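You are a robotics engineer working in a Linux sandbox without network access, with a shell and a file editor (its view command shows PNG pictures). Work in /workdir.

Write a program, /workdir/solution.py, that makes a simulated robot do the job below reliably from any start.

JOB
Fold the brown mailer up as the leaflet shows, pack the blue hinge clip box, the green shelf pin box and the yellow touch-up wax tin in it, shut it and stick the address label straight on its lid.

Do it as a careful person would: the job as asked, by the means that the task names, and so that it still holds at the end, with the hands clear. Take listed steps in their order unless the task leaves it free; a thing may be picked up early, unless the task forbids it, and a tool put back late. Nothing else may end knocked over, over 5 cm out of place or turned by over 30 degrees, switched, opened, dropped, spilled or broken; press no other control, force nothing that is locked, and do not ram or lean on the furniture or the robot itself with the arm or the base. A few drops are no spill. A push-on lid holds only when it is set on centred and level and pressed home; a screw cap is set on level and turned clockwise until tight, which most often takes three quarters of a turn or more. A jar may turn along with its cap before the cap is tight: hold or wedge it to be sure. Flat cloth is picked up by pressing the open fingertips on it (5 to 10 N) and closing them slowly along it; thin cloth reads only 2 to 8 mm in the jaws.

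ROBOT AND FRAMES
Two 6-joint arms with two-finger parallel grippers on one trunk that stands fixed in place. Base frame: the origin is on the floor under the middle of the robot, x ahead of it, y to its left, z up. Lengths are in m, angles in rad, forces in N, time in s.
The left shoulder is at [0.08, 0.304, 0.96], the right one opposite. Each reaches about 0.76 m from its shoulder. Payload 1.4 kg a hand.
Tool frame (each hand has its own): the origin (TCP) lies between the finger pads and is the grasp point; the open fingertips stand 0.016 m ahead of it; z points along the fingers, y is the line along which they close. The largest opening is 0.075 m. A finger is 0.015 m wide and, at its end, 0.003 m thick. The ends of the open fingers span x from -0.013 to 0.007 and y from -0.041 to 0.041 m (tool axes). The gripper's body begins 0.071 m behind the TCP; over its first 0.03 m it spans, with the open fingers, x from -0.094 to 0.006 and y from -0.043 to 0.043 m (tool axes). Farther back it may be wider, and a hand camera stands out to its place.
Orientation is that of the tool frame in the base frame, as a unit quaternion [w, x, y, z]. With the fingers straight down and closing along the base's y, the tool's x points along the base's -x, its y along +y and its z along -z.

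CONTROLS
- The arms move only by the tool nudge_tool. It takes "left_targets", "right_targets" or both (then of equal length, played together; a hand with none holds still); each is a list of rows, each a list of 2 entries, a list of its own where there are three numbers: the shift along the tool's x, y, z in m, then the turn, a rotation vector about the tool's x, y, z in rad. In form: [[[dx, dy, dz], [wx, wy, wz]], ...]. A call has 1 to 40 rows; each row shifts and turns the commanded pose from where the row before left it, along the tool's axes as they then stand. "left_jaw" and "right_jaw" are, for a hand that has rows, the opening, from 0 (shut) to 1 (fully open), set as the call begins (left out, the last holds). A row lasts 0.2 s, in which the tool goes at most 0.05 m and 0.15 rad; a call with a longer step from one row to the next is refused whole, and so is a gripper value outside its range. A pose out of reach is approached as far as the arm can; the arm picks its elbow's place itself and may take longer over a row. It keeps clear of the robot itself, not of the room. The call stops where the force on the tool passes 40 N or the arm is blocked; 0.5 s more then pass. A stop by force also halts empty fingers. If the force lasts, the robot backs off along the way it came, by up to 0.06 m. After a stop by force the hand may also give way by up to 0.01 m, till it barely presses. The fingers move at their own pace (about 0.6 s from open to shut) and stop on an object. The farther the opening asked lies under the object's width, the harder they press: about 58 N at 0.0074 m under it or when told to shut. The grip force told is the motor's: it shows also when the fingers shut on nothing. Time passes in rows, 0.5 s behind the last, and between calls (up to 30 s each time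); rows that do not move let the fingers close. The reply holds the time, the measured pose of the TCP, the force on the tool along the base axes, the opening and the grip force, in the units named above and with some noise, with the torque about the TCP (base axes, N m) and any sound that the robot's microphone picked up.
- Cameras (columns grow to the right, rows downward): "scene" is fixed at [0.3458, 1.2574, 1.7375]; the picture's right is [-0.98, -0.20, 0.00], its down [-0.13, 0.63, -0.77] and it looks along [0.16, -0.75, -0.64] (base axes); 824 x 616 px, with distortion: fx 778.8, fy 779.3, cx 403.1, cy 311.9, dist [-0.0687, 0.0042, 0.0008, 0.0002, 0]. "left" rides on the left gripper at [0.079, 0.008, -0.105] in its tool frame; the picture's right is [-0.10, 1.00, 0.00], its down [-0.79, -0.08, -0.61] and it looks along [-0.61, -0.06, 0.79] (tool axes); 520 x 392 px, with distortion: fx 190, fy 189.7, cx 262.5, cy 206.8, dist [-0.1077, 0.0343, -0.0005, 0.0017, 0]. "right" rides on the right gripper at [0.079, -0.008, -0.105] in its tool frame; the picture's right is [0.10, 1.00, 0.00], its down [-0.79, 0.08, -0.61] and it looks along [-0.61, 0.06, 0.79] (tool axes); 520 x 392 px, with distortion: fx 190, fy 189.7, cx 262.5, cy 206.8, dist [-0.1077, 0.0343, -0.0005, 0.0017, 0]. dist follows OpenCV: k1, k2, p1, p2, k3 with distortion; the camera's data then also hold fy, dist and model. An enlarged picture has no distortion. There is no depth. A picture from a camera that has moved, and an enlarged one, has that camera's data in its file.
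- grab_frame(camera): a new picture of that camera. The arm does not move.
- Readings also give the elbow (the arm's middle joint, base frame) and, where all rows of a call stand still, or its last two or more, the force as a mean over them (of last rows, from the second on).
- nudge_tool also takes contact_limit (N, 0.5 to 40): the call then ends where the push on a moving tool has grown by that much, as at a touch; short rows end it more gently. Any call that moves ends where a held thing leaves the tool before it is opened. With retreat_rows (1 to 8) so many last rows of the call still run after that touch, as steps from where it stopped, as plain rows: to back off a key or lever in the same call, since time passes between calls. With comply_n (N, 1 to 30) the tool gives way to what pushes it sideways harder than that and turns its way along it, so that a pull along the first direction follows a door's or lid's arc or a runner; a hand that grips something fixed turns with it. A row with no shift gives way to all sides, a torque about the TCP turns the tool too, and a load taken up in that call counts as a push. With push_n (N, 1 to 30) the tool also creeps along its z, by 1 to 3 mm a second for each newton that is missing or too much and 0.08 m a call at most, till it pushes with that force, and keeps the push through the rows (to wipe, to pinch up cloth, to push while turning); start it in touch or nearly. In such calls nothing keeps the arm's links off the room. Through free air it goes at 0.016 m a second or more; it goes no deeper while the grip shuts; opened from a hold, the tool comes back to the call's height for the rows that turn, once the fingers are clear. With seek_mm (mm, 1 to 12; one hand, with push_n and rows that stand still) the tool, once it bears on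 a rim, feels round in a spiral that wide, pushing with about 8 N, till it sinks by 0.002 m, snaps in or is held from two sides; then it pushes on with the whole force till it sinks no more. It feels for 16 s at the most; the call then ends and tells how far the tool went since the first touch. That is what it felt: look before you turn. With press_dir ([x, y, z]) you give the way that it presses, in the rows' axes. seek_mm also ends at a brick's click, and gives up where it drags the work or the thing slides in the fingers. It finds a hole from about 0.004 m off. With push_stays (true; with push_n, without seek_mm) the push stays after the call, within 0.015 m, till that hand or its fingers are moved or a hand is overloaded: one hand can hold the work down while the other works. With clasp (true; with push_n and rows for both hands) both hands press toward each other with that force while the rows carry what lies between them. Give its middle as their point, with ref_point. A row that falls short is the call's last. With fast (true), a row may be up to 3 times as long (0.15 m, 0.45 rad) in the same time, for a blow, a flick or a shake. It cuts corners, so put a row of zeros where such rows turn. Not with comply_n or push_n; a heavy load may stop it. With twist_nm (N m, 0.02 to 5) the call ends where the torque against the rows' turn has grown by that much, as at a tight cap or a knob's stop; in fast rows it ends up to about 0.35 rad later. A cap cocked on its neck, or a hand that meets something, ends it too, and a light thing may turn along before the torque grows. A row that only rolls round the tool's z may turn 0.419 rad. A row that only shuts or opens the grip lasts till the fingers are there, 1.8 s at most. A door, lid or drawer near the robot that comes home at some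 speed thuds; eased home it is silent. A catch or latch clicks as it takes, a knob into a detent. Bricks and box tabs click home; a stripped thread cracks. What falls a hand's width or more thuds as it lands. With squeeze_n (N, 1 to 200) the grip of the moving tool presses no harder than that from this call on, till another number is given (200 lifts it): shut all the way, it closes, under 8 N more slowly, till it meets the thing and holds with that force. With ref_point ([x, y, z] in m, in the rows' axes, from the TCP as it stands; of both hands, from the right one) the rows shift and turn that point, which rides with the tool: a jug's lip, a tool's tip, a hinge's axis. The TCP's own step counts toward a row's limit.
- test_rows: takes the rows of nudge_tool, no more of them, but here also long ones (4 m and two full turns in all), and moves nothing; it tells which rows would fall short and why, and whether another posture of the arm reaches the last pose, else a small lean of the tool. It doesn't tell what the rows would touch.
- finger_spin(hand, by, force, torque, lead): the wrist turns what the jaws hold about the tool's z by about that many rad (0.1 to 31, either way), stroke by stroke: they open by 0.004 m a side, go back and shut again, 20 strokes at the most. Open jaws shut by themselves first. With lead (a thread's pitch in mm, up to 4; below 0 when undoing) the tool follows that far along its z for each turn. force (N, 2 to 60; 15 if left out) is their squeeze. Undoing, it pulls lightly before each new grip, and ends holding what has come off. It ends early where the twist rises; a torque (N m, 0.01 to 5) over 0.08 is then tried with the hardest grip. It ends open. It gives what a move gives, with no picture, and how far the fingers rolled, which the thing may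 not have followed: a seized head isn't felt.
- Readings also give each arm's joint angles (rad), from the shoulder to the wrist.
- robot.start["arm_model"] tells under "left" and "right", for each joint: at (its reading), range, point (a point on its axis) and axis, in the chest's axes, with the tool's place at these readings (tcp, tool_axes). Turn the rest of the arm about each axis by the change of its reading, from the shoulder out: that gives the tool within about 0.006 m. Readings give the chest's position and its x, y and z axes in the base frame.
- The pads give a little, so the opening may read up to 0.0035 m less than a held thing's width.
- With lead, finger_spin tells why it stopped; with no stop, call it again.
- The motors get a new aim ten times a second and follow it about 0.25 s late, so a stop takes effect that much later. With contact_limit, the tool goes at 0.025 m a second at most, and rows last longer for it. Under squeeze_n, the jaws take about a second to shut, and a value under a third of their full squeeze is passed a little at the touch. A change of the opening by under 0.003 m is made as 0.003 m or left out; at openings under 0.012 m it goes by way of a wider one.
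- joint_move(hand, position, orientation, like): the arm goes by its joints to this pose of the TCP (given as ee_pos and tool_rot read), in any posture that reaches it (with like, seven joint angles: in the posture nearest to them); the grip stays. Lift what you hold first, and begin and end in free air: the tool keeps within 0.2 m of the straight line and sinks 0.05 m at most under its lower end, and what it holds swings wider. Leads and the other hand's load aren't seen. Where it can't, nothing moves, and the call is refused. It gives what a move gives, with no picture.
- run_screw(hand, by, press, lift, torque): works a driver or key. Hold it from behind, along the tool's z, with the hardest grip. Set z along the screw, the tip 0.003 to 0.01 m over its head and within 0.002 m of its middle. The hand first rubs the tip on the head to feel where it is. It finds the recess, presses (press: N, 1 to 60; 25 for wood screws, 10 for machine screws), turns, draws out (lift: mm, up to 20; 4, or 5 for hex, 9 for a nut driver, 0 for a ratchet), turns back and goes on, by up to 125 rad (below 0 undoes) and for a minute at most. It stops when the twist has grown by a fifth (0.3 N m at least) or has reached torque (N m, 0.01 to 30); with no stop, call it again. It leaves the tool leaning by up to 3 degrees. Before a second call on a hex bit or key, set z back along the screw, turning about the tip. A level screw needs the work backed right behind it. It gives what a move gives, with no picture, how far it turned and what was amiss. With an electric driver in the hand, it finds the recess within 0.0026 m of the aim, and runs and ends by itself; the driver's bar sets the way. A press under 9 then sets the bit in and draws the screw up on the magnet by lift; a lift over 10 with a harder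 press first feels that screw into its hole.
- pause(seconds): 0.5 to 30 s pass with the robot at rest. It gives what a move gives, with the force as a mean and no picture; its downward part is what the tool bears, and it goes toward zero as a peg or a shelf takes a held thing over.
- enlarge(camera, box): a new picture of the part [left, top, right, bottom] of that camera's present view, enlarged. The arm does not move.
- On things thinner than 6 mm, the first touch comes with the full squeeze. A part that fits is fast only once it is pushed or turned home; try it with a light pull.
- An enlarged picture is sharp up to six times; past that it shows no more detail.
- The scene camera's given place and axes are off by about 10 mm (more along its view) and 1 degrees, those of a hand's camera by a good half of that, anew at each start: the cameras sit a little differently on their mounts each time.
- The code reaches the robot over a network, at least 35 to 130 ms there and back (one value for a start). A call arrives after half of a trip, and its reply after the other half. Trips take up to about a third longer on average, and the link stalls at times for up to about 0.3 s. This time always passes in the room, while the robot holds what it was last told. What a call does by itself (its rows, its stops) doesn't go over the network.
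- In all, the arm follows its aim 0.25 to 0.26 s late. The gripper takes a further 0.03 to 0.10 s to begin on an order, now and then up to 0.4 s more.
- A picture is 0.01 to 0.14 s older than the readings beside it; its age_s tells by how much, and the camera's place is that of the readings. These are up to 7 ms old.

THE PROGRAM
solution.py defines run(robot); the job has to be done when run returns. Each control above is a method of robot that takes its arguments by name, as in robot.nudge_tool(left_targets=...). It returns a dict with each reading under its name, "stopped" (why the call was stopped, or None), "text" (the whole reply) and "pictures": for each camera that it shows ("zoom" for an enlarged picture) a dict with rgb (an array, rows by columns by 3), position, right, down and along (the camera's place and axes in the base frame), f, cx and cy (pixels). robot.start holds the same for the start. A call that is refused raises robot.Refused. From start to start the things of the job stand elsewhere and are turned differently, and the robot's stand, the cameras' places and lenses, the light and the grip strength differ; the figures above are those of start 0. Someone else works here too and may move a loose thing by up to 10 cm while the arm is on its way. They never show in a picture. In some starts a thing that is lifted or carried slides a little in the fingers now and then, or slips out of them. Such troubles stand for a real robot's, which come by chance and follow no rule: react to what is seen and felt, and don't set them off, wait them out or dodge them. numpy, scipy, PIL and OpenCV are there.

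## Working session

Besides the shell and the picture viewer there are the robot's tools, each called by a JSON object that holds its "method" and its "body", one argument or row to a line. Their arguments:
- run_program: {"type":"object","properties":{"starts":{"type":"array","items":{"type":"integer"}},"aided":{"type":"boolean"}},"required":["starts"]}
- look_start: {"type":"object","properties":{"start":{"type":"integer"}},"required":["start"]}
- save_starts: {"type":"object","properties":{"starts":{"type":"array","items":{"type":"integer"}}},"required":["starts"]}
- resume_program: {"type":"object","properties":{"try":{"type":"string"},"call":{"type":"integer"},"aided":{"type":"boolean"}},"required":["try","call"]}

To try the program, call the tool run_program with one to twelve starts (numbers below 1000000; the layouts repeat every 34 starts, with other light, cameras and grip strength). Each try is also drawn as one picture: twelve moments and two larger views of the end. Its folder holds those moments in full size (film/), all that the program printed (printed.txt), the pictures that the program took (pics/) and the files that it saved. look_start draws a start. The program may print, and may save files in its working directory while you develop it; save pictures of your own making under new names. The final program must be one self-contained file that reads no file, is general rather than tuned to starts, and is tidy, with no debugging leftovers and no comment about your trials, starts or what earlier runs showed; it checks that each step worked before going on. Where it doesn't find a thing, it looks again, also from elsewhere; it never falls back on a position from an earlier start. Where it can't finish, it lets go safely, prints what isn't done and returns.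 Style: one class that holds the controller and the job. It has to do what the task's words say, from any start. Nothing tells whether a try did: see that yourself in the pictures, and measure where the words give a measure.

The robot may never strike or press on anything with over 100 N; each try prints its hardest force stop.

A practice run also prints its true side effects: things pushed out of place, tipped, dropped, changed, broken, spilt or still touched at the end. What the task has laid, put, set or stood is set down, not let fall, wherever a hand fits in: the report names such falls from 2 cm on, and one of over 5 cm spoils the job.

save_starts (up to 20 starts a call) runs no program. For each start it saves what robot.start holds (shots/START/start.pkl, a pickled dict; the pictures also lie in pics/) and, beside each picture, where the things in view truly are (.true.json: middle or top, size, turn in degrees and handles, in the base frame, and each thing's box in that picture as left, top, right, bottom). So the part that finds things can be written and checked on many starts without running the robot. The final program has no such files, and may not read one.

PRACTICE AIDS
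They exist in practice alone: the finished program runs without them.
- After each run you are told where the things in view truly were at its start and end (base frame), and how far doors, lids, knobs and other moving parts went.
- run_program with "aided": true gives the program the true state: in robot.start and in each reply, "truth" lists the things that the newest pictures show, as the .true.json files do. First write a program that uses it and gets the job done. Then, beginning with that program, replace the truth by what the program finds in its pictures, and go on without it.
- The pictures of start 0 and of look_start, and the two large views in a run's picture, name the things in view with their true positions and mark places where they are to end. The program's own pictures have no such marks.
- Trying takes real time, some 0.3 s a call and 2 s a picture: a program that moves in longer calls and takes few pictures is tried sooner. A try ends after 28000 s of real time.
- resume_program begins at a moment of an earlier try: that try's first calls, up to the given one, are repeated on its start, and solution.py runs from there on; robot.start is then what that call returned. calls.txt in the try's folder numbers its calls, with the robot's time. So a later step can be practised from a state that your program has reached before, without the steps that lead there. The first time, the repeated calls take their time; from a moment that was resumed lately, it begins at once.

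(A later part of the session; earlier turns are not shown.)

View /workdir/runs/096_start27/film.png

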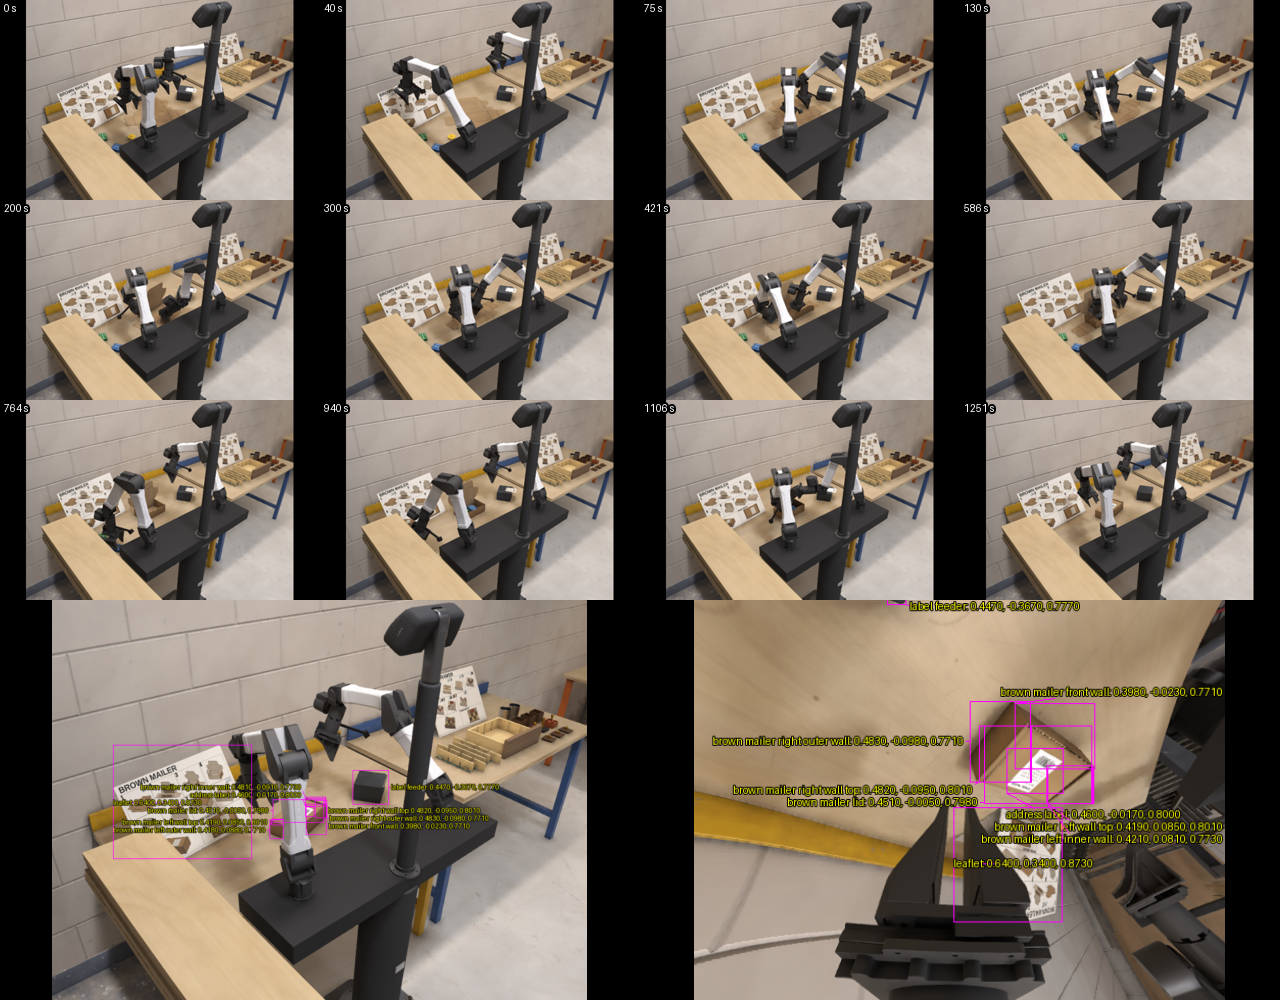

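```bash
cd /workdir && ls && wc -l src/*.py && cat mk && cat src/a_base.py src/b_mailer.py
```

```text
__pycache__
bm.py
clr.py
dry.py
dry2.py
dv.py
dv2.py
dv3.py
e1.py
e2.py
e3.py
e4.py
e5.py
ed.py
fp.py
geo.py
jumps.py
keep2.pkl
last
lay.py
lay2.py
leaf.pkl
lib.py
m.png
mk
mont.py
old
opt.py
p1.py
p2.py
p3.py
pics
reach.pkl
runs
shots
solution.py
src
src_bak_0913
src_bak_1310
src_bak_1720
src_bak_1900
start0
summ.py
t1.py
t10.py
t11.py
t12.py
t13.py
t14.py
t15.py
t16.py
t17.py
t18.py
t19.py
t2.py
t20.py
t21.py
t22.py
t23.py
t24.py
t3.py
t30.py
t31.py
t32.py
t3b.py
t3c.py
t4.py
t5.py
t6.py
t7.py
t8.py
t9.py
v
vis.py
   153 src/a_base.py
   155 src/b_mailer.py
   398 src/c_vision.py
    72 src/c_zplan.py
   352 src/d_control.py
   456 src/e_fold.py
   200 src/f_shut.py
   226 src/g_pack.py
    87 src/h_label.py
   197 src/i_job.py
    90 src/z_dev.py
  2386 total
#!/usr/bin/env python3
# ./mk exp.py [RUN_START CHECKPOINT]   e.g. 78_3 shut
import sys,glob,pickle,base64,zlib,py_compile
src=''.join(open(f).read() for f in sorted(glob.glob('/workdir/src/[a-x]_*.py')))+open('/workdir/src/z_dev.py').read()
ck=None
if len(sys.argv)>2:
    r,_,s=sys.argv[2].partition('_')
    d=glob.glob(f'/workdir/runs/{int(r):03d}_'+(f'start{s}' if s else '*'))[0]; f=glob.glob(f'{d}/**/ck_{sys.argv[3]}.pkl',recursive=True)[0]; b=open(f,'rb').read()
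    ck=base64.b64encode(zlib.compress(b)).decode(); print('resume',d.split('/')[-1],'call',pickle.loads(b)['n'])
open('/workdir/solution.py','w').write(src+f'CK={ck!r}\n'+open(sys.argv[1]).read()); py_compile.compile('/workdir/solution.py',doraise=True)
"""Folds a roll-end mailer from its flat blank, packs three things in it, shuts it and labels it.

The box frame lies on the bench under the middle of the mailer's base: X to the right seen from the front wall,
Y toward the lid, Z up. Lengths are in m, forces in N, fold angles and headings in degrees.
"""
import re
from contextlib import suppress
from functools import partial
from types import SimpleNamespace

import cv2
import numpy as np
from scipy.optimize import least_squares
from scipy.spatial.transform import Rotation

HANDS = ('left', 'right')
SIDE = {'left': -1, 'right': 1}
OTHER = {'left': 'right', 'right': 'left'}
BENCH = 0.74
CARD = 0.003
OPENING = 0.075
TIP = np.array([-0.001, 0, 0.016])
PALM_EDGE = np.array([0.006, 0, -0.071])
JOINTS = [0, 1, 3, 4, 5, 6]
STIFFNESS = np.array([80, 80, 80, 10, 10, 10.0])
FLEX = np.array([3.3, 0.4, 1.8, 6, 5.5, 6]) * 1e-3
FRICTION_LAG = np.array([4, 13, 7, 6, 7, 7]) * 1e-3
STRAIGHTEST = 0.7
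BODY_CORNER = np.array([0.12, 0.836])
HAND_BALLS = ((0, -0.04, 0.008, 0.012), (0, 0.04, 0.008, 0.012), (0.087, 0, -0.118, 0.026), (-0.045, 0, -0.08, 0.075),
              (-0.044, 0, -0.2, 0.08))
UP = np.array([0, 0, 1.0])


# ---------------------------------------------------------------- poses

def unit(v):
    v = np.asarray(v, float)
    return v / np.linalg.norm(v)


def cos_sin(deg):
    return np.cos(np.radians(deg)), np.sin(np.radians(deg))


def rexp(w):
    return cv2.Rodrigues(np.asarray(w, float).reshape(3, 1))[0]


def rlog(R):
    return Rotation.from_matrix(R).as_rotvec()


def turn_z(deg):
    return rexp([0, 0, np.radians(deg)])


def pose(R=np.eye(3), p=(0, 0, 0)):
    M = np.eye(4)
    M[:3, :3], M[:3, 3] = R, p
    return M


def on_bench(x, y, heading):
    return pose(turn_z(heading), [x, y, BENCH])


def heading_of(M):
    return np.degrees(np.arctan2(M[1, 0], M[0, 0]))


def wrap(deg, period=360):
    return (deg + period / 2) % period - period / 2


def inverse(M):
    return pose(M[:3, :3].T, -M[:3, :3].T @ M[:3, 3])


def apply(M, points):
    return np.asarray(points, float) @ M[:3, :3].T + M[:3, 3]


def nearest_rotation(A):
    U, _, V = np.linalg.svd(A)
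    return U @ V


def axes(z, x):
    """The rotation with this z axis whose x axis is nearest to x."""
    z = unit(z)
    x = unit(np.asarray(x, float) - z * np.dot(x, z))
    return np.column_stack([x, np.cross(z, x), z])


def lean(toward, tilt):
    """A direction that points down and leans by tilt toward the given heading."""
    (ca, sa), (ct, st) = cos_sin(toward), cos_sin(tilt)
    return np.array([st * ca, st * sa, -ct])


def tip_at(p, R, point=TIP):
    return pose(R, np.asarray(p, float) - R @ point)


def between(A, B, s):
    R = A[:3, :3] @ rexp(s * rlog(A[:3, :3].T @ B[:3, :3]))
    return tip_at((1 - s) * apply(A, TIP) + s * apply(B, TIP), R)


def gap(A, B):
    """How far the fingertip goes and the tool turns from one pose to the other."""
    return np.linalg.norm(apply(A, TIP) - apply(B, TIP)), np.linalg.norm(rlog(A[:3, :3].T @ B[:3, :3]))


# ---------------------------------------------------------------- arm model

def arm_model(data, chest):
    limits = np.array(data['range'])[JOINTS]
    limits[2, 0] = STRAIGHTEST / 2
    return SimpleNamespace(
        at=np.array(data['at'])[JOINTS], limits=limits,
        points=np.array(data['point'])[JOINTS] + chest, axes=np.array([unit(data['axis'][j]) for j in JOINTS]),
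        tool=pose(nearest_rotation(np.array(data['tool_axes']).T), np.array(data['tcp']) + chest))


def forward(model, q):
    """The tool's pose, its Jacobian and the joints' places."""
    G, places, directions = np.eye(4), np.zeros((6, 3)), np.zeros((6, 3))
    for i in range(6):
        places[i], directions[i] = G[:3, :3] @ model.points[i] + G[:3, 3], G[:3, :3] @ model.axes[i]
        R = rexp(model.axes[i] * (q[i] - model.at[i]))
        G = G @ pose(R, model.points[i] - R @ model.points[i])
    M = G @ model.tool
    return M, np.vstack([np.cross(directions, M[:3, 3] - places).T, directions.T]), places


def solve_joints(model, M, q, margin=0.0):
    """Joint angles near q for the pose M, and the error that is left."""
    for _ in range(40):
        F, J, _ = forward(model, q)
        e = np.r_[M[:3, 3] - F[:3, 3], 0.2 * rlog(M[:3, :3] @ F[:3, :3].T)]
        if np.abs(e).max() < 1e-4:
            break
        J[3:] *= 0.2
        d = np.linalg.solve(J.T @ J + 1e-4 * np.eye(6), J.T @ e)
        if d[2] < 0 and q[2] <= model.limits[2, 0] + margin:
            J[:, 2] = 0
            d = np.linalg.solve(J.T @ J + 1e-4 * np.eye(6), J.T @ e)
        q = np.clip(q + d * min(1, 0.5 / np.abs(d).max()), model.limits[:, 0] + margin, model.limits[:, 1] - margin)
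    return q, np.linalg.norm(e)


# ---------------------------------------------------------------- the mailer

WALL_Y, EAR_X, OUTER_X, TOP_X, INNER_X, RIM_X = 0.0555, 0.0947, 0.0982, 0.1574, 0.1642, 0.221
LID_Y, WING_X, TUCK_Y = 0.1145, 0.087, 0.222
WALL_SPAN, LID_SPAN, SIDE_FACE = LID_Y - WALL_Y, TUCK_Y - LID_Y, OUTER_X + CARD / 2


def mirrored(outline):
    return [(-x, y) for x, y in outline][::-1]


def rounded(cx, cy, r, first, last, n):
    return [(cx + r * np.cos(a), cy + r * np.sin(a)) for a in np.radians(np.linspace(first, last, n))]


def cut_panels():
    """Each panel's parent, a point on its crease, the crease's axis and its outline in the flat blank."""
    def both(half):
        return half + mirrored(half)
    table = {
        'base': (None, None, None, both([(OUTER_X, -WALL_Y), (OUTER_X, WALL_Y)])),
        'front wall': ('base', (0, -WALL_Y), (-1, 0),
                       both(rounded(0, -0.114, 0.0105, 70, 0, 3) + [(EAR_X, -0.114), (EAR_X, -WALL_Y)])),
        'back wall': ('base', (0, WALL_Y), (1, 0), both([(EAR_X, WALL_Y), (EAR_X, LID_Y)])),
        'lid': ('back wall', (0, LID_Y), (1, 0), both([(WING_X, LID_Y), (WING_X, TUCK_Y)])),
        'tuck flap': ('lid', (0, TUCK_Y), (1, 0), both([(0.0825, TUCK_Y)] + rounded(0.0585, 0.252, 0.024, 0, 90, 5)))}
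    ear = [(EAR_X, 0.0587), (0.147, 0.0587), (0.147, 0.097), (0.124, 0.111), (EAR_X, 0.1125)]
    wing = [(WING_X, 0.117), (0.1, 0.121), (0.115, 0.133), (0.128, 0.149), (0.137, 0.162), (0.137, 0.198),
            (WING_X, 0.216)]
    for hand, s in SIDE.items():
        for name, parent, x, outline in (
                ('front ear', 'front wall', EAR_X, [(x, -y) for x, y in ear][::-1]),
                ('back ear', 'back wall', EAR_X, ear),
                ('outer wall', 'base', OUTER_X, [(OUTER_X, -0.057), (TOP_X, -0.057), (TOP_X, 0.057), (OUTER_X, 0.057)]),
                ('wall top', f'{hand} outer wall', TOP_X,
                 [(TOP_X, -0.055), (INNER_X, -0.055), (INNER_X, 0.055), (TOP_X, 0.055)]),
                ('inner wall', f'{hand} wall top', INNER_X,
                 [(INNER_X, -0.0535), (RIM_X, -0.05), (RIM_X, 0.05), (INNER_X, 0.0535)]),
                ('wing', 'lid', WING_X, wing)):
            table[f'{hand} {name}'] = (parent, (s * x, 0), (0, -s), outline if s > 0 else mirrored(outline))
    return {name: SimpleNamespace(parent=row[0], point=row[1], axis=row[2], outline=row[3])
            for name, row in table.items()}


PANELS = cut_panels()
NAMES = list(PANELS)
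CUT, CREASE, SLOT, SLIT, FOLD, FLUTES = range(6)


def carried_by(name):
    return [] if name == 'base' else carried_by(PANELS[name].parent) + [name]


def panel_frames(angles):
    """Where each panel's part of the flat blank lies in the box frame at these fold angles."""
    frames = {'base': np.eye(4)}
    for name in NAMES[1:]:
        panel = PANELS[name]
        R, p = rexp(np.radians(angles.get(name, 0)) * np.array([*panel.axis, 0])), np.array([*panel.point, CARD / 2])
        frames[name] = frames[panel.parent] @ pose(R, p - R @ p)
    return frames


def rim_pieces(step=0.012):
    """The panels' rims in short pieces: each one's panel, ends, kind and the panel beyond it."""
    rows = []

    def add(panel, a, b, kind, beyond=-1):
        n = max(1, round(np.linalg.norm(np.subtract(b, a)) / step))
        points = np.linspace(a, b, n + 1)
        rows.extend((panel, *points[i], *points[i + 1], kind, beyond) for i in range(n))

    def on_crease(panel, ends):
        return all(abs((x - panel.point[0]) * panel.axis[1] - (y - panel.point[1]) * panel.axis[0]) < 1e-5
                   for x, y in ends)

    for k, (name, panel) in enumerate(PANELS.items()):
        for ends in zip(panel.outline, panel.outline[1:] + panel.outline[:1]):
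            children = [j for j, p in enumerate(PANELS.values()) if p.parent == name and on_crease(p, ends)]
            if panel.parent and on_crease(panel, ends):
                add(k, *ends, CREASE, NAMES.index(panel.parent))
            elif children:
                add(k, *ends, CREASE, children[0])
            elif np.linalg.norm(np.subtract(*ends)) > 0.004:
                add(k, *ends, SLIT if all(abs(x) < 0.158 and 0.056 < abs(y) < 0.059 for x, y in ends) else CUT)
    for sx in (1, -1):
        for sy in (1, -1):
            slot = [(sx * x, sy * y) for x, y in ((0.089, 0.0175), (0.089, 0.041), (0.094, 0.041), (0.094, 0.0175))]
            slot = slot[::sx * sy]
            for ends in zip(slot, slot[1:] + slot[:1]):
                add(0, *ends, SLOT)
    rows = np.array(rows)
    a, b = rows[:, 1:3], rows[:, 3:5]
    along = (b - a) / np.linalg.norm(b - a, axis=1)[:, None]
    return SimpleNamespace(panel=rows[:, 0].astype(int), a=a, b=b, outward=np.c_[along[:, 1], -along[:, 0]],
                           kind=rows[:, 5].astype(int), beyond=rows[:, 6].astype(int))


RIMS = rim_pieces()
HULLS = [cv2.convexHull(np.float32(p.outline))[:, 0].astype(float) for p in PANELS.values()]
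CARRIES = {hinge: np.array([hinge in carried_by(n) for n in NAMES]) for hinge in NAMES[1:]}


def behind_card(points, eye, frames):
    """Which points lie behind a panel, seen from the eye."""
    hidden = np.zeros(len(points), bool)
    for frame, hull in zip(frames, HULLS):
        p, e = (apply(inverse(frame), x) - UP * CARD / 2 for x in (points, eye))
        k = np.nonzero((p[:, 2] * e[2] < 0) & (np.abs(p[:, 2]) > 0.002))[0]
        x = p[k, :2] + (e[:2] - p[k, :2]) * (p[k, 2] / (p[k, 2] - e[2]))[:, None]
        d = np.roll(hull, -1, 0) - hull
        d /= np.linalg.norm(d, axis=1)[:, None]
        hidden[k] |= (d[:, 0] * (x[:, None, 1] - hull[:, 1]) - d[:, 1] * (x[:, None, 0] - hull[:, 0]) > -0.001).all(1)
    return hidden


# ---------------------------------------------------------------- the other things

LABEL, FEEDER, LEAFLET = (0.06, 0.08), (0.12, 0.118, 0.075), (0.42, 0.193)
LEAFLET_SLOPE = np.array([0, 0.454, 0.891])
FEEDER_BEHIND, LID_Z, LABEL_X, LABEL_TILT, LABEL_DROOP = 0.043, 0.0605, 0.02, 50, 46


def flat_item(name, size, tilts, berths, shove=0.0, lid=None):
    """An item whose frame lies under its middle; the jaws close along its y. Of the round tin only the lid has colour.

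    The fingers carry it into the box at one of the tilts. A berth tells the X and Y at which it is lowered, the height
    of what it comes to lie on, and the X and Y at which it is set down. It is then shoved so far to the right.
    """
    half = np.array(size[:2]) / 2
    rim = rounded(0, 0, half[0], 0, 340, 18) if lid else [half * (a, b) for a in (-1, 1) for b in (-1, 1)]
    return SimpleNamespace(name=name, colour=name.split()[0], size=size, round=bool(lid), radius=np.linalg.norm(rim[0]),
                           corners=np.array([(*p, size[2] - z) for p in rim for z in (0, lid or size[2])]),
                           tilts=tilts, berths=berths, shove=shove)


ITEMS = (flat_item('blue hinge clip box', (0.09, 0.052, 0.018), (35, 39, 30), shove=0.015, berths=(
             (0.028, 0.002, 0, 0.032, 0.006), (0.02, 0.007, 0, 0.032, 0.008), (0.02, -0.004, 0, 0.032, 0.002))),
         flat_item('green shelf pin box', (0.044, 0.064, 0.016), (46, 43), (
             (-0.025, 0.018, 0, -0.025, 0.034), (-0.031, 0.024, 0, -0.029, 0.034), (0.03, 0.018, 0.018, 0.03, 0.018))),
         flat_item('yellow touch-up wax tin', (0.048, 0.048, 0.016), (25,), lid=0.007, berths=(
             (-0.026, -0.021, 0, -0.026, -0.015), (-0.029, -0.026, 0, -0.029, -0.019),
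             (-0.026, -0.015, 0, -0.026, -0.012), (0.035, -0.018, 0.018, 0.035, -0.014))))


def label_attitude(camera, skew, tilt=LABEL_TILT):
    """The fingers' attitude in the label's frame."""
    return axes(lean(90, tilt), [camera, 0, 0]) @ rexp([0, np.radians(skew * camera), 0])

def laying(grip, slope, reach=0.066, up=0.0):
    """The hand's pose in the box frame while the label slopes down from the jaws to its far end's place on the lid."""
    c, s = cos_sin(slope)
    return tip_at([LABEL_X, 0.04 - reach * c, LID_Z + reach * s + up], label_attitude(*grip[:2]))
```

```bash
cd /workdir && cat src/c_vision.py
```

```text
# ---------------------------------------------------------------- pictures

WIDTHS = (12, 9, 6, 4, 3, 2, 1.5, 1.5)


def make_view(picture):
    """A picture with its camera, its log brightness and colours, and where it shows the dark hands."""
    rgb = picture['rgb']
    told = pose(nearest_rotation(np.column_stack([picture[k] for k in ('right', 'down', 'along')])),
                picture['position'])
    log = np.log(cv2.GaussianBlur(rgb.astype(np.float32), (0, 0), 0.7) + 4)
    bright = log.mean(2)
    brown = cv2.GaussianBlur(log[..., 0] - 0.5 * log[..., 1] - 0.5 * log[..., 2], (0, 0), 0.7)
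    level, block = np.percentile(bright, 75), np.ones((7, 7), np.uint8)
    dark = ((bright < level - 0.85) & (brown < np.percentile(brown, 75) - 0.08)) | (bright < level - 1.3)
    dark = cv2.dilate(cv2.morphologyEx(np.uint8(dark), cv2.MORPH_OPEN, block), block)
    return SimpleNamespace(
        rgb=rgb, told=told, prior=told, pose=told, size=np.array(rgb.shape[1::-1]),
        focal=np.array([picture['f'], picture.get('fy', picture['f'])]), centre=np.array([picture['cx'], picture['cy']]),
        dist=np.array(picture.get('dist', np.zeros(5)), float), layers=np.dstack([bright, brown, np.float32(dark)]),
        red=log[..., 0] - log[..., 1], green=log[..., 1] - log[..., 2])


def project(view, points):
    d = (np.asarray(points, float) - view.pose[:3, 3]) @ view.pose[:3, :3]
    depth = np.maximum(d[..., 2], 1e-3)
    x, y = d[..., 0] / depth, d[..., 1] / depth
    k1, k2, p1, p2, _ = view.dist
    r2 = np.minimum(x * x + y * y, 6)
    g = 1 + k1 * r2 + k2 * r2 * r2
    return np.stack([x * g + 2 * p1 * x * y + p2 * (r2 + 2 * x * x),
                     y * g + p1 * (r2 + 2 * y * y) + 2 * p2 * x * y], -1) * view.focal + view.centre


def in_picture(view, uv, margin=4):
    return ((uv > margin) & (uv < view.size - 1 - margin)).all(-1)


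def sample(image, uv, fill=1):
    flat = np.clip(uv, -1e4, 1e4).astype(np.float32).reshape(uv.shape[0], -1, 2)
    out = cv2.remap(image, flat[..., 0], flat[..., 1], cv2.INTER_LINEAR, borderValue=(fill,) * 4)
    return out.reshape(uv.shape[:-1] + image.shape[2:])


def level_grid(x_range, y_range, z, cell):
    """Points of a level plane, rows along x and columns along y."""
    x, y = np.meshgrid(np.arange(*x_range, cell), np.arange(*y_range, cell), indexing='ij')
    return np.dstack([x, y, np.full_like(x, z)])


def blank_candidates(view, count=10, cell=0.005):
    """Poses at which the flat blank's outline lies best on the steps from bench colour to card colour."""
    grid = level_grid((-0.05, 0.95), (-0.55, 0.65), BENCH, cell)
    layers = sample(view.layers, project(view, grid))
    seen = np.float32(layers[..., 2] < 0.05)
    weight = cv2.GaussianBlur(seen, (0, 0), 1.2)
    brown = cv2.GaussianBlur(layers[..., 1] * seen, (0, 0), 1.2) / (weight + 1e-3)
    slope = np.dstack(np.gradient(brown)) * (weight > 0.6)[..., None]
    slope = cv2.GaussianBlur(slope / np.hypot(np.linalg.norm(slope, axis=2), 0.008)[..., None], (0, 0), 1.2)
    cut = RIMS.kind == CUT
    middle, outward = (RIMS.a + RIMS.b)[cut] / 2, RIMS.outward[cut]
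    spectra = [np.fft.rfft2(slope[..., i]) for i in range(2)]
    headings, scores = np.arange(-180, 180, 5), []
    for heading in headings:
        R = turn_z(heading)[:2, :2]
        stamp = np.zeros(slope.shape)
        np.add.at(stamp, tuple((np.round(middle @ R.T / cell).astype(int) % slope.shape[:2]).T), -outward @ R.T)
        scores.append(np.fft.irfft2(sum(spectra[i] * np.conj(np.fft.rfft2(stamp[..., i])) for i in range(2)),
                                    slope.shape[:2]))
    scores = np.array(scores)
    scores[:, (np.abs(grid[..., 0] - 0.43) > 0.27) | (np.abs(grid[..., 1] - 0.06) > 0.36)] = -np.inf
    found = []
    for _ in range(count):
        k, i, j = np.unravel_index(scores.argmax(), scores.shape)
        found.append(on_bench(*grid[i, j, :2], headings[k]))
        scores[np.abs(wrap(headings - headings[k])) < 8, max(i - 3, 0):i + 4, max(j - 3, 0):j + 4] = -np.inf
    return found


def visible_rims(view, frames):
    """The rim pieces that the view shows: index, ends, kind and on which side alone card lies, if on one."""
    eye, M = view.pose[:3, 3], frames[RIMS.panel]
    to_eye = np.einsum('nji,nj->ni', M[:, :3, :3], eye - M[:, :3, 3])
    to_eye -= np.c_[(RIMS.a + RIMS.b) / 2, np.full(len(M), CARD / 2)]
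    from_above, facing = to_eye[:, 2] > 0, (to_eye[:, :2] * RIMS.outward).sum(1) > 0
    bent = (M[:, :3, 2] * frames[RIMS.beyond][:, :3, 2]).sum(1) < np.cos(np.radians(12))
    kind = np.where((RIMS.kind == CREASE) & bent, FOLD, RIMS.kind)
    steep = np.abs(to_eye[:, 2]) / np.linalg.norm(to_eye, axis=1)
    kind = np.where((kind == CUT) & ((to_eye[:, :2] * RIMS.outward).sum(1) > 2 * np.abs(to_eye[:, 2])), FLUTES, kind)
    height = np.where(kind == FLUTES, CARD / 2, np.where(from_above ^ (facing & (kind == CUT)), CARD, 0))
    a, b = (np.einsum('nij,nj->ni', M[:, :3, :3], np.c_[end, height]) + M[:, :3, 3] for end in (RIMS.a, RIMS.b))
    middle = (a + b) / 2
    k = np.nonzero(in_picture(view, project(view, a)) & in_picture(view, project(view, b))
                   & ((middle - eye) @ view.pose[:3, 2] > 0.03) & ((kind != CREASE) | (RIMS.beyond < RIMS.panel))
                   & ((steep > 0.06) | (kind == FLUTES)))[0]
    k = k[~behind_card(middle[k], eye, frames)]
    ray = middle[k] - eye
    aside = np.cross(b[k] - a[k], ray)
    aside *= (0.018 * np.linalg.norm(ray, axis=1) / np.linalg.norm(aside, axis=1))[:, None]
    card = behind_card(eye + 3 * np.r_[ray + aside, ray - aside], eye, frames).reshape(2, -1).astype(int)
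    return k, a[k], b[k], kind[k], card[0] - card[1]


def edge_strength(view, a, b, kind, side, reach):
    """How much each line across a rim piece looks like that rim, pixel by pixel, and whether it is in the clear."""
    ua, ub = project(view, a), project(view, b)
    length = np.linalg.norm(ub - ua, axis=1)
    normal = (ub - ua)[:, ::-1] * [1, -1] / np.maximum(length, 1e-6)[:, None]
    uv = (ua[:, None, None] + (ub - ua)[:, None, None] * np.linspace(0.1, 0.9, 5)[:, None, None]
          + normal[:, None, None] * np.arange(-reach - 3, reach + 4)[:, None])
    samples = sample(view.layers, uv)
    bright, brown, dark = np.moveaxis(samples.mean(1), 2, 0)
    rough = np.abs(np.diff(samples[..., 0], 2, axis=1)).mean(1)
    ripple = rough[:, 3:-3] - np.maximum(rough[:, 6:], rough[:, :-6])
    step = np.abs(bright[:, 4:-2] - bright[:, 2:-4])
    colour = (brown[:, 4:-2] - brown[:, 2:-4]) * side[:, None]
    groove = (bright[:, 6:] + bright[:, :-6]) / 2 - (bright[:, 2:-4] + bright[:, 3:-3] + bright[:, 4:-2]) / 3

    def level(x):
        return np.maximum(x, 0) / (1 + np.maximum(x, 0))
    kind = kind[:, None]
    strength = np.select([kind == FLUTES, side[:, None] != 0, (kind == CREASE) | (kind == SLIT)],
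                         [level(np.maximum(groove / 0.07, ripple / 0.05)), 0.6 * level(colour / 0.02) + 0.4 * level(step / 0.08), level(groove / 0.03)],
                         level(step / 0.06))
    return strength, dark[:, 3:-3] < 0.1, normal, np.clip(length / 6, 0.2, 1.5)


def fit_mailer(views, box, angles, free=None, box_slack=(0.01, 0.05), camera_slack=(0.002, 0.006),
               widths=WIDTHS):
    """Moves the box, the free creases (name: slack in degrees) and the cameras till the rims lie on the edges seen."""
    free, angles = free or {}, dict(angles)
    first = 3 + len(free)
    slack = np.r_[box_slack[0], box_slack, np.radians(list(free.values())),
                  np.tile(np.repeat(camera_slack, 3), len(views))]
    moved = np.zeros(len(slack))
    result = SimpleNamespace(box=box, angles=angles, score=0, count=0, poses=[v.prior for v in views])
    for view in views:
        view.pose = view.prior
    for width in widths:
        local, reach, parts = panel_frames(angles), int(2.5 * width + 2), []
        frames = np.array([box @ local[n] for n in NAMES])
        for i, view in enumerate(views):
            k, a, b, kind, side = visible_rims(view, frames)
            if len(k) < 3:
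                continue
            strength, clear, normal, weight = edge_strength(view, a, b, kind, side, reach)
            P = (a + b) / 2
            G = np.stack([((project(view, P + e) - project(view, P)) * normal).sum(1) for e in np.eye(3) * 1e-4], 1) * 1e4
            J = np.zeros((len(k), len(slack)))
            J[:, :2], J[:, 2] = G[:, :2], np.cross(P - box[:3, 3], G)[:, 2]
            for c, name in enumerate(free):
                M, panel = box @ local[name], PANELS[name]
                lever = np.cross(P - apply(M, [*panel.point, CARD / 2]), G)
                J[:, 3 + c] = CARRIES[name][RIMS.panel[k]] * (lever @ M[:3, :3] @ [*panel.axis, 0])
            J[:, first + 6 * i:first + 6 * i + 6] = -np.c_[G, np.cross(P - view.pose[:3, 3], G)]
            parts.append((J, strength ** 2 * clear, weight, clear[:, reach], k))
        if not parts:
            return result
        J, strength, weight, clear, k = (np.concatenate(x) for x in zip(*parts))
        offsets, step = np.arange(-reach, reach + 1), np.zeros(len(slack))
        for _ in range(6):
            near = np.exp(-0.5 * ((offsets - (J @ step)[:, None]) / width) ** 2)
            mass = (strength * near).sum(1)
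            target = (strength * near * offsets).sum(1) / (mass + 1e-9)
            w = weight * mass / (mass + 0.03 * near.sum(1) + 0.1) / (width ** 2 + 1) / 2
            information = J.T @ (w[:, None] * J) + np.diag(slack ** -2.0)
            step = np.linalg.solve(information, J.T @ (w * target) - moved / slack ** 2)
        moved += step
        box = pose(rexp(UP * step[2]) @ box[:3, :3], box[:3, 3] + [*step[:2], 0])
        for c, name in enumerate(free):
            angles[name] = angles.get(name, 0) + np.degrees(step[3 + c])
        for view, c in zip(views, step[first:].reshape(-1, 6)):
            view.pose = pose(rexp(c[3:]) @ view.pose[:3, :3], view.pose[:3, 3] + c[:3])
    hit = np.sqrt((strength * (np.abs(offsets - (J @ step)[:, None]) < 1.6)).max(1))
    weight = weight * clear
    result.box, result.poses, result.covariance = box, [v.pose for v in views], np.linalg.inv(information)
    result.score, result.count = (hit * weight).sum() / (weight.sum() + 5), weight.sum()
    result.hit, result.weight, result.panel = hit, weight, RIMS.panel[k]
    return result


def evidence(fit):
    return (fit.score - 0.3) * fit.count


def scan_crease(views, box, angles, name, span, step=2.5):
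    """The angles within the span at which the rims that this crease carries lie best on edges, best first."""
    tried = np.arange(span[0], span[1] + 1, step)
    support = np.zeros(len(tried))
    for i, angle in enumerate(tried):
        local = panel_frames({**angles, name: angle})
        frames = np.array([box @ local[n] for n in NAMES])
        for view in views:
            _, a, b, kind, side = visible_rims(view, frames)
            if len(a):
                strength, clear, _, weight = edge_strength(view, a, b, kind, side, 2)
                support[i] += (((strength * clear).max(1) - 0.33) * weight * clear[:, 2]).sum()
    padded = np.r_[-np.inf, support, -np.inf]
    peaks = np.nonzero((support >= padded[:-2]) & (support >= padded[2:]))[0]
    return tried[peaks[np.argsort(-support[peaks])]]


def measure_mailer(views, box, angles, spans, guess=(), slack=(0.008, 0.06)):
    """The box's pose and the angles of the creases named, each of which lies near its guess or anywhere in its span."""
    free, angles = {**dict.fromkeys(guess, 6), **dict.fromkeys(spans, 12)}, {**angles, **dict(guess)}
    best = max((fit_mailer(views, box, angles, free, slack, widths=WIDTHS[first:]) for first in (0, 3, 5)), key=evidence)
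    for name, span in [*spans.items()] * min(len(spans), 2):
        for view, placed in zip(views, best.poses):
            view.pose = placed
        fits = [fit_mailer(views, best.box, {**best.angles, name: angle}, free, slack, widths=(2, 1.5, 1.5))
                for angle in scan_crease(views, best.box, best.angles, name, span)[:2]]
        best = max([best] + fits, key=evidence)
    return best


def search_mailer(views, box, angles):
    """The pose of the partly folded mailer, anywhere within a hand's breadth of where it was."""
    shifts = [(x, y) for x in np.arange(-0.1, 0.11, 0.025) for y in np.arange(-0.1, 0.11, 0.025) if np.hypot(x, y) < 0.115]
    starts = [pose(p=[*shift, 0]) @ box @ pose(turn_z(turn)) for shift in shifts for turn in (0, -20, 20)]
    fits = [fit_mailer(views, start, angles, None, (0.03, 0.25), widths=(12, 7, 4, 1.5)) for start in starts]
    return max(fits, key=evidence).box


def colour_inside(view, box, colour, z):
    """The area that shows the colour within the box's walls, taken at this height."""
    cell = 0.002
    level = apply(box, level_grid((-0.086, 0.086), (-0.05, 0.05), z, cell))
    return (sample(colour_share(view, colour), project(view, level), 0) > 0.5).sum() * cell ** 2


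def locate_blank(view):
    """The flat blank anywhere in a view whose camera is known only roughly."""
    fits = [fit_mailer([view], box, {}, box_slack=(0.03, 0.15), camera_slack=(0.012, 0.05),
                       widths=(9, 7, 5, 4, 3, 2, 1.5, 1.5)) for box in blank_candidates(view)]
    return max(fits, key=evidence)


def climb(score, start, steps, rounds):
    """A pattern search for the highest score, with steps that are halved in each round."""
    x, best = np.array(start, float), score(start)
    for scale in 0.5 ** np.arange(rounds):
        for _ in range(12):
            tried = [x + way * scale * step for step in np.diag(steps) for way in (1, -1)]
            scores = [score(t) for t in tried]
            if max(scores) <= best:
                break
            x, best = tried[int(np.argmax(scores))], max(scores)
    return x, best


def along_outline(corners, step):
    """Evenly spread points on the convex outline of plane points, and the outward normals there."""
    a = cv2.convexHull(np.float32(corners))[:, 0]
    d = np.roll(a, -1, 0) - a
    length = np.linalg.norm(d, axis=1)
    ends = np.cumsum(length)
    at = (np.arange(step) + 0.5) / step * ends[-1]
    k = np.searchsorted(ends, at)
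    way = d[k] / length[k, None]
    return a[k] + way * (at - ends[k] + length[k])[:, None], way[:, ::-1] * [1, -1]


def colour_share(view, colour):
    """From 0 to 1, how much each pixel has of an item's colour."""
    r, g = view.red, view.green
    value = {'blue': np.minimum(-r - g, -2 * r), 'green': np.minimum(-2 * r, g - r),
             'yellow': np.minimum(g - 1.5 * r, g + 2 * r - 0.3)}[colour]
    return np.clip((value - 0.12) / 0.4, 0, 1)


def item_layers(view, item):
    """The share of the item's colour, and where something dark may hide the item."""
    share = colour_share(view, item.colour)
    return np.dstack([share, view.layers[..., 2] * (cv2.dilate(share, np.ones((9, 9))) < 0.5)])


def item_contrast(view, layers, item, place, reach):
    """How well the item's outline at this place parts its colour from the rest, within so many pixels."""
    points, normals = along_outline(project(view, apply(place, item.corners)), 72)
    across = sample(layers, points[:, None] + normals[:, None] * reach * np.array([-1, -0.4, 0.4, 1])[:, None])
    clear = across[..., 1].max(1) < 0.3
    return ((across[..., 0] @ [0.5, 0.5, -0.5, -0.5]) * clear).sum() / (clear.sum() + 0.35 * (~clear).sum())


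def locate_item(view, item, near=None, floor=BENCH):
    """Where the item's outline lies best on its colour: its pose, the score and its size in pixels."""
    layers = item_layers(view, item)
    span = ((0.1, 0.8), (-0.45, 0.8)) if near is None else [(c - 0.13, c + 0.13) for c in near[:2]]
    grid = level_grid(*span, floor + 0.8 * item.size[2], 0.004)
    seen = sample(layers, project(view, grid), 0)[..., 0] * ((grid - view.pose[:3, 3]) @ view.pose[:3, 2] > 0.03)
    blobs = cv2.GaussianBlur(np.float32(seen), (0, 0), 4) - 0.8 * cv2.GaussianBlur(np.float32(seen), (0, 0), 12)

    def placed(x):
        return pose(turn_z(x[2]), [x[0], x[1], floor])

    def contrast(reach):
        return lambda x: item_contrast(view, layers, item, placed(x), reach)

    found = SimpleNamespace(pose=None, score=0, pixels=0)
    for _ in range(3):
        i, j = np.unravel_index(blobs.argmax(), blobs.shape)
        if blobs[i, j] < 0.08:
            break
        blobs[max(i - 12, 0):i + 13, max(j - 12, 0):j + 13] = 0
        pixels = item.size[1] * view.focal[0] / np.linalg.norm(grid[i, j] - view.pose[:3, 3])
        x, _ = max((climb(contrast(pixels / 5), [*grid[i, j, :2], heading], (0.006, 0.006, 12), 2)
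                    for heading in ((0,) if item.round else (0, 45, 90, 135))), key=lambda result: result[1])
        x, score = climb(contrast(max(3, pixels / 12)), x, (0.002, 0.002, 4), 4)
        if score > found.score:
            found = SimpleNamespace(pose=placed(x), score=score, pixels=pixels)
    return found


def locate_label(view, z=FEEDER[2] + BENCH):
    """Where the bright label lies on the feeder's dark top: its pose and the score."""
    cell, bright, warmth = 0.004, view.layers[..., 0], view.red + view.green
    grid = level_grid((0.15, 0.85), (-0.6, 0.1), z, cell)
    level, uv = np.percentile(bright, 75), project(view, grid)
    uv[(grid - view.pose[:3, 3]) @ view.pose[:3, 2] < 0.03] = -9
    white = np.clip(bright - level + 0.6, 0, 0.7) / 0.7 * np.clip((np.percentile(warmth, 80) - warmth - 0.05) / 0.15, 0, 1)
    white = cv2.morphologyEx(sample(np.float32(white), uv, 0), cv2.MORPH_CLOSE, np.ones((3, 3)))
    dark = sample(np.float32(np.clip((level - 0.2 - bright) / 0.45, 0, 1)), uv, 0.5)

    def least(plan, heading, spots, size):
        smooth = cv2.blur(plan, (size, size))
        shifts = np.array(spots) @ turn_z(heading)[:2, :2].T / cell
        return np.min([np.roll(smooth, -np.round(shift).astype(int), (0, 1)) for shift in shifts], 0)

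    headings = np.arange(-180, 180, 6)
    inside = [(x, y) for x in (-0.018, 0.018) for y in (-0.025, 0, 0.028)]
    around = [(x, y) for x in (-0.044, 0.044) for y in (0.003, 0.03, 0.06, 0.085)] + [(0, 0.055), (0, 0.085)]
    scores = np.array([least(white, h, inside, 5) * least(dark, h, around, 3) for h in headings])
    k, i, j = np.unravel_index(scores.argmax(), scores.shape)
    found = fit_label(view, pose(turn_z(headings[k]), grid[i, j]), True)
    found.score = scores.max() * (found.score > 0.2)
    return found


def fit_label(view, guess, on_feeder):
    """The pose near the guess at which the label's outline parts bright from dark best, and that contrast."""
    points, normals = along_outline([(sx * LABEL[0] / 2, sy * LABEL[1] / 2) for sx in (-1, 1) for sy in (-1, 1)], 140)
    backed = points[:, 1] > (-0.006 if on_feeder else -1)

    def placed(x):
        return pose(turn_z(x[2]), [x[0], x[1], guess[2, 3]])

    def contrast(x, reach):
        across = points[backed, None] + normals[backed, None] * reach * np.array([-1, -0.4, 0.4, 1])[:, None]
        levels = sample(view.layers[..., 0], project(view, apply(placed(x), np.pad(across, ((0, 0), (0, 0), (0, 1))))))
        return (np.exp(levels - 5.5) @ [0.5, 0.5, -0.5, -0.5]).mean()

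    pixel = np.linalg.norm(guess[:3, 3] - view.pose[:3, 3]) / view.focal[0]
    x, _ = climb(lambda x: contrast(x, 0.008), [*guess[:2, 3], heading_of(guess)], (0.003, 0.003, 4), 2)
    x, score = climb(lambda x: contrast(x, max(0.003, 2 * pixel)), x, (0.001, 0.001, 2), 4)
    return SimpleNamespace(pose=placed(x), score=score)


def locate_leaflet(views):
    """Where the leaflet's stand is, from the pale foot and sides of its sheet against the bench: its pose and the score."""
    half, foot = LEAFLET[0] / 2, np.array([0, -LEAFLET[1] / 2, 0])
    rim = [(foot + [x, 0, 0], -LEAFLET_SLOPE) for x in np.linspace(-half, half, 18)[1:-1]]
    rim += [(foot + [s * half, 0, 0] + up * LEAFLET_SLOPE, [s, 0, 0]) for s, top in ((1, 0.12), (-1, 0.05))
            for up in np.arange(0.02, top, 0.015)]
    points, normals = (np.array(column) for column in zip(*rim))
    layers = []
    for view in views:
        warmth = view.red + view.green
        layers.append(np.dstack([np.clip((np.percentile(warmth, 80) - warmth - 0.1) / 0.15, 0, 1), view.layers[..., 2]]))

    def contrast(x, reach):
        across = apply(on_bench(*x), points[:, None] + normals[:, None] * reach * np.array([-1, -0.3, 0.3, 1])[:, None])
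        seen = np.concatenate([sample(pale, project(view, across)) for view, pale in zip(views, layers)])
        clear = seen[..., 1].max(1) < 0.3
        return (seen[..., 0] @ [0.5, 0.5, -0.5, -0.5] * clear).sum() / (clear.sum() + 0.3 * (~clear).sum())

    starts = [(x, y, h) for x in np.arange(0.62, 0.95, 0.03) for y in np.arange(0.2, 0.56, 0.05) for h in (-102, -90, -78)]
    x, _ = max((climb(lambda x: contrast(x, 0.025), start, (0.015, 0.025, 5), 2)
                for start in sorted(starts, key=lambda x: -contrast(x, 0.04))[:4]), key=lambda result: result[1])
    x, score = climb(lambda x: contrast(x, 0.01), x, (0.005, 0.008, 2), 3)
    return SimpleNamespace(pose=on_bench(*x), score=score)


def bench_map(views, box):
    """For each cell of PLAN, whether one of the views shows the bench's wood or card there."""
    near = np.linalg.norm(PLAN - box[:3, 3] - [0.1, 0, 0], axis=2) < 0.35
    wood = np.zeros(near.shape, bool)
    for view in views:
        uv = project(view, PLAN)
        clear = (sample(view.layers, uv)[..., 2] < 0.05) & ((PLAN - view.pose[:3, 3]) @ view.pose[:3, 2] > 0.03)
        warmth = sample(view.red + view.green, uv)
        if (clear & near).sum() > 200:
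            wood |= clear & (warmth > np.median(warmth[clear & near]) - 0.17)
    return wood


PLAN = level_grid((0.1, 0.85), (-0.55, 0.8), BENCH, 0.01)
```

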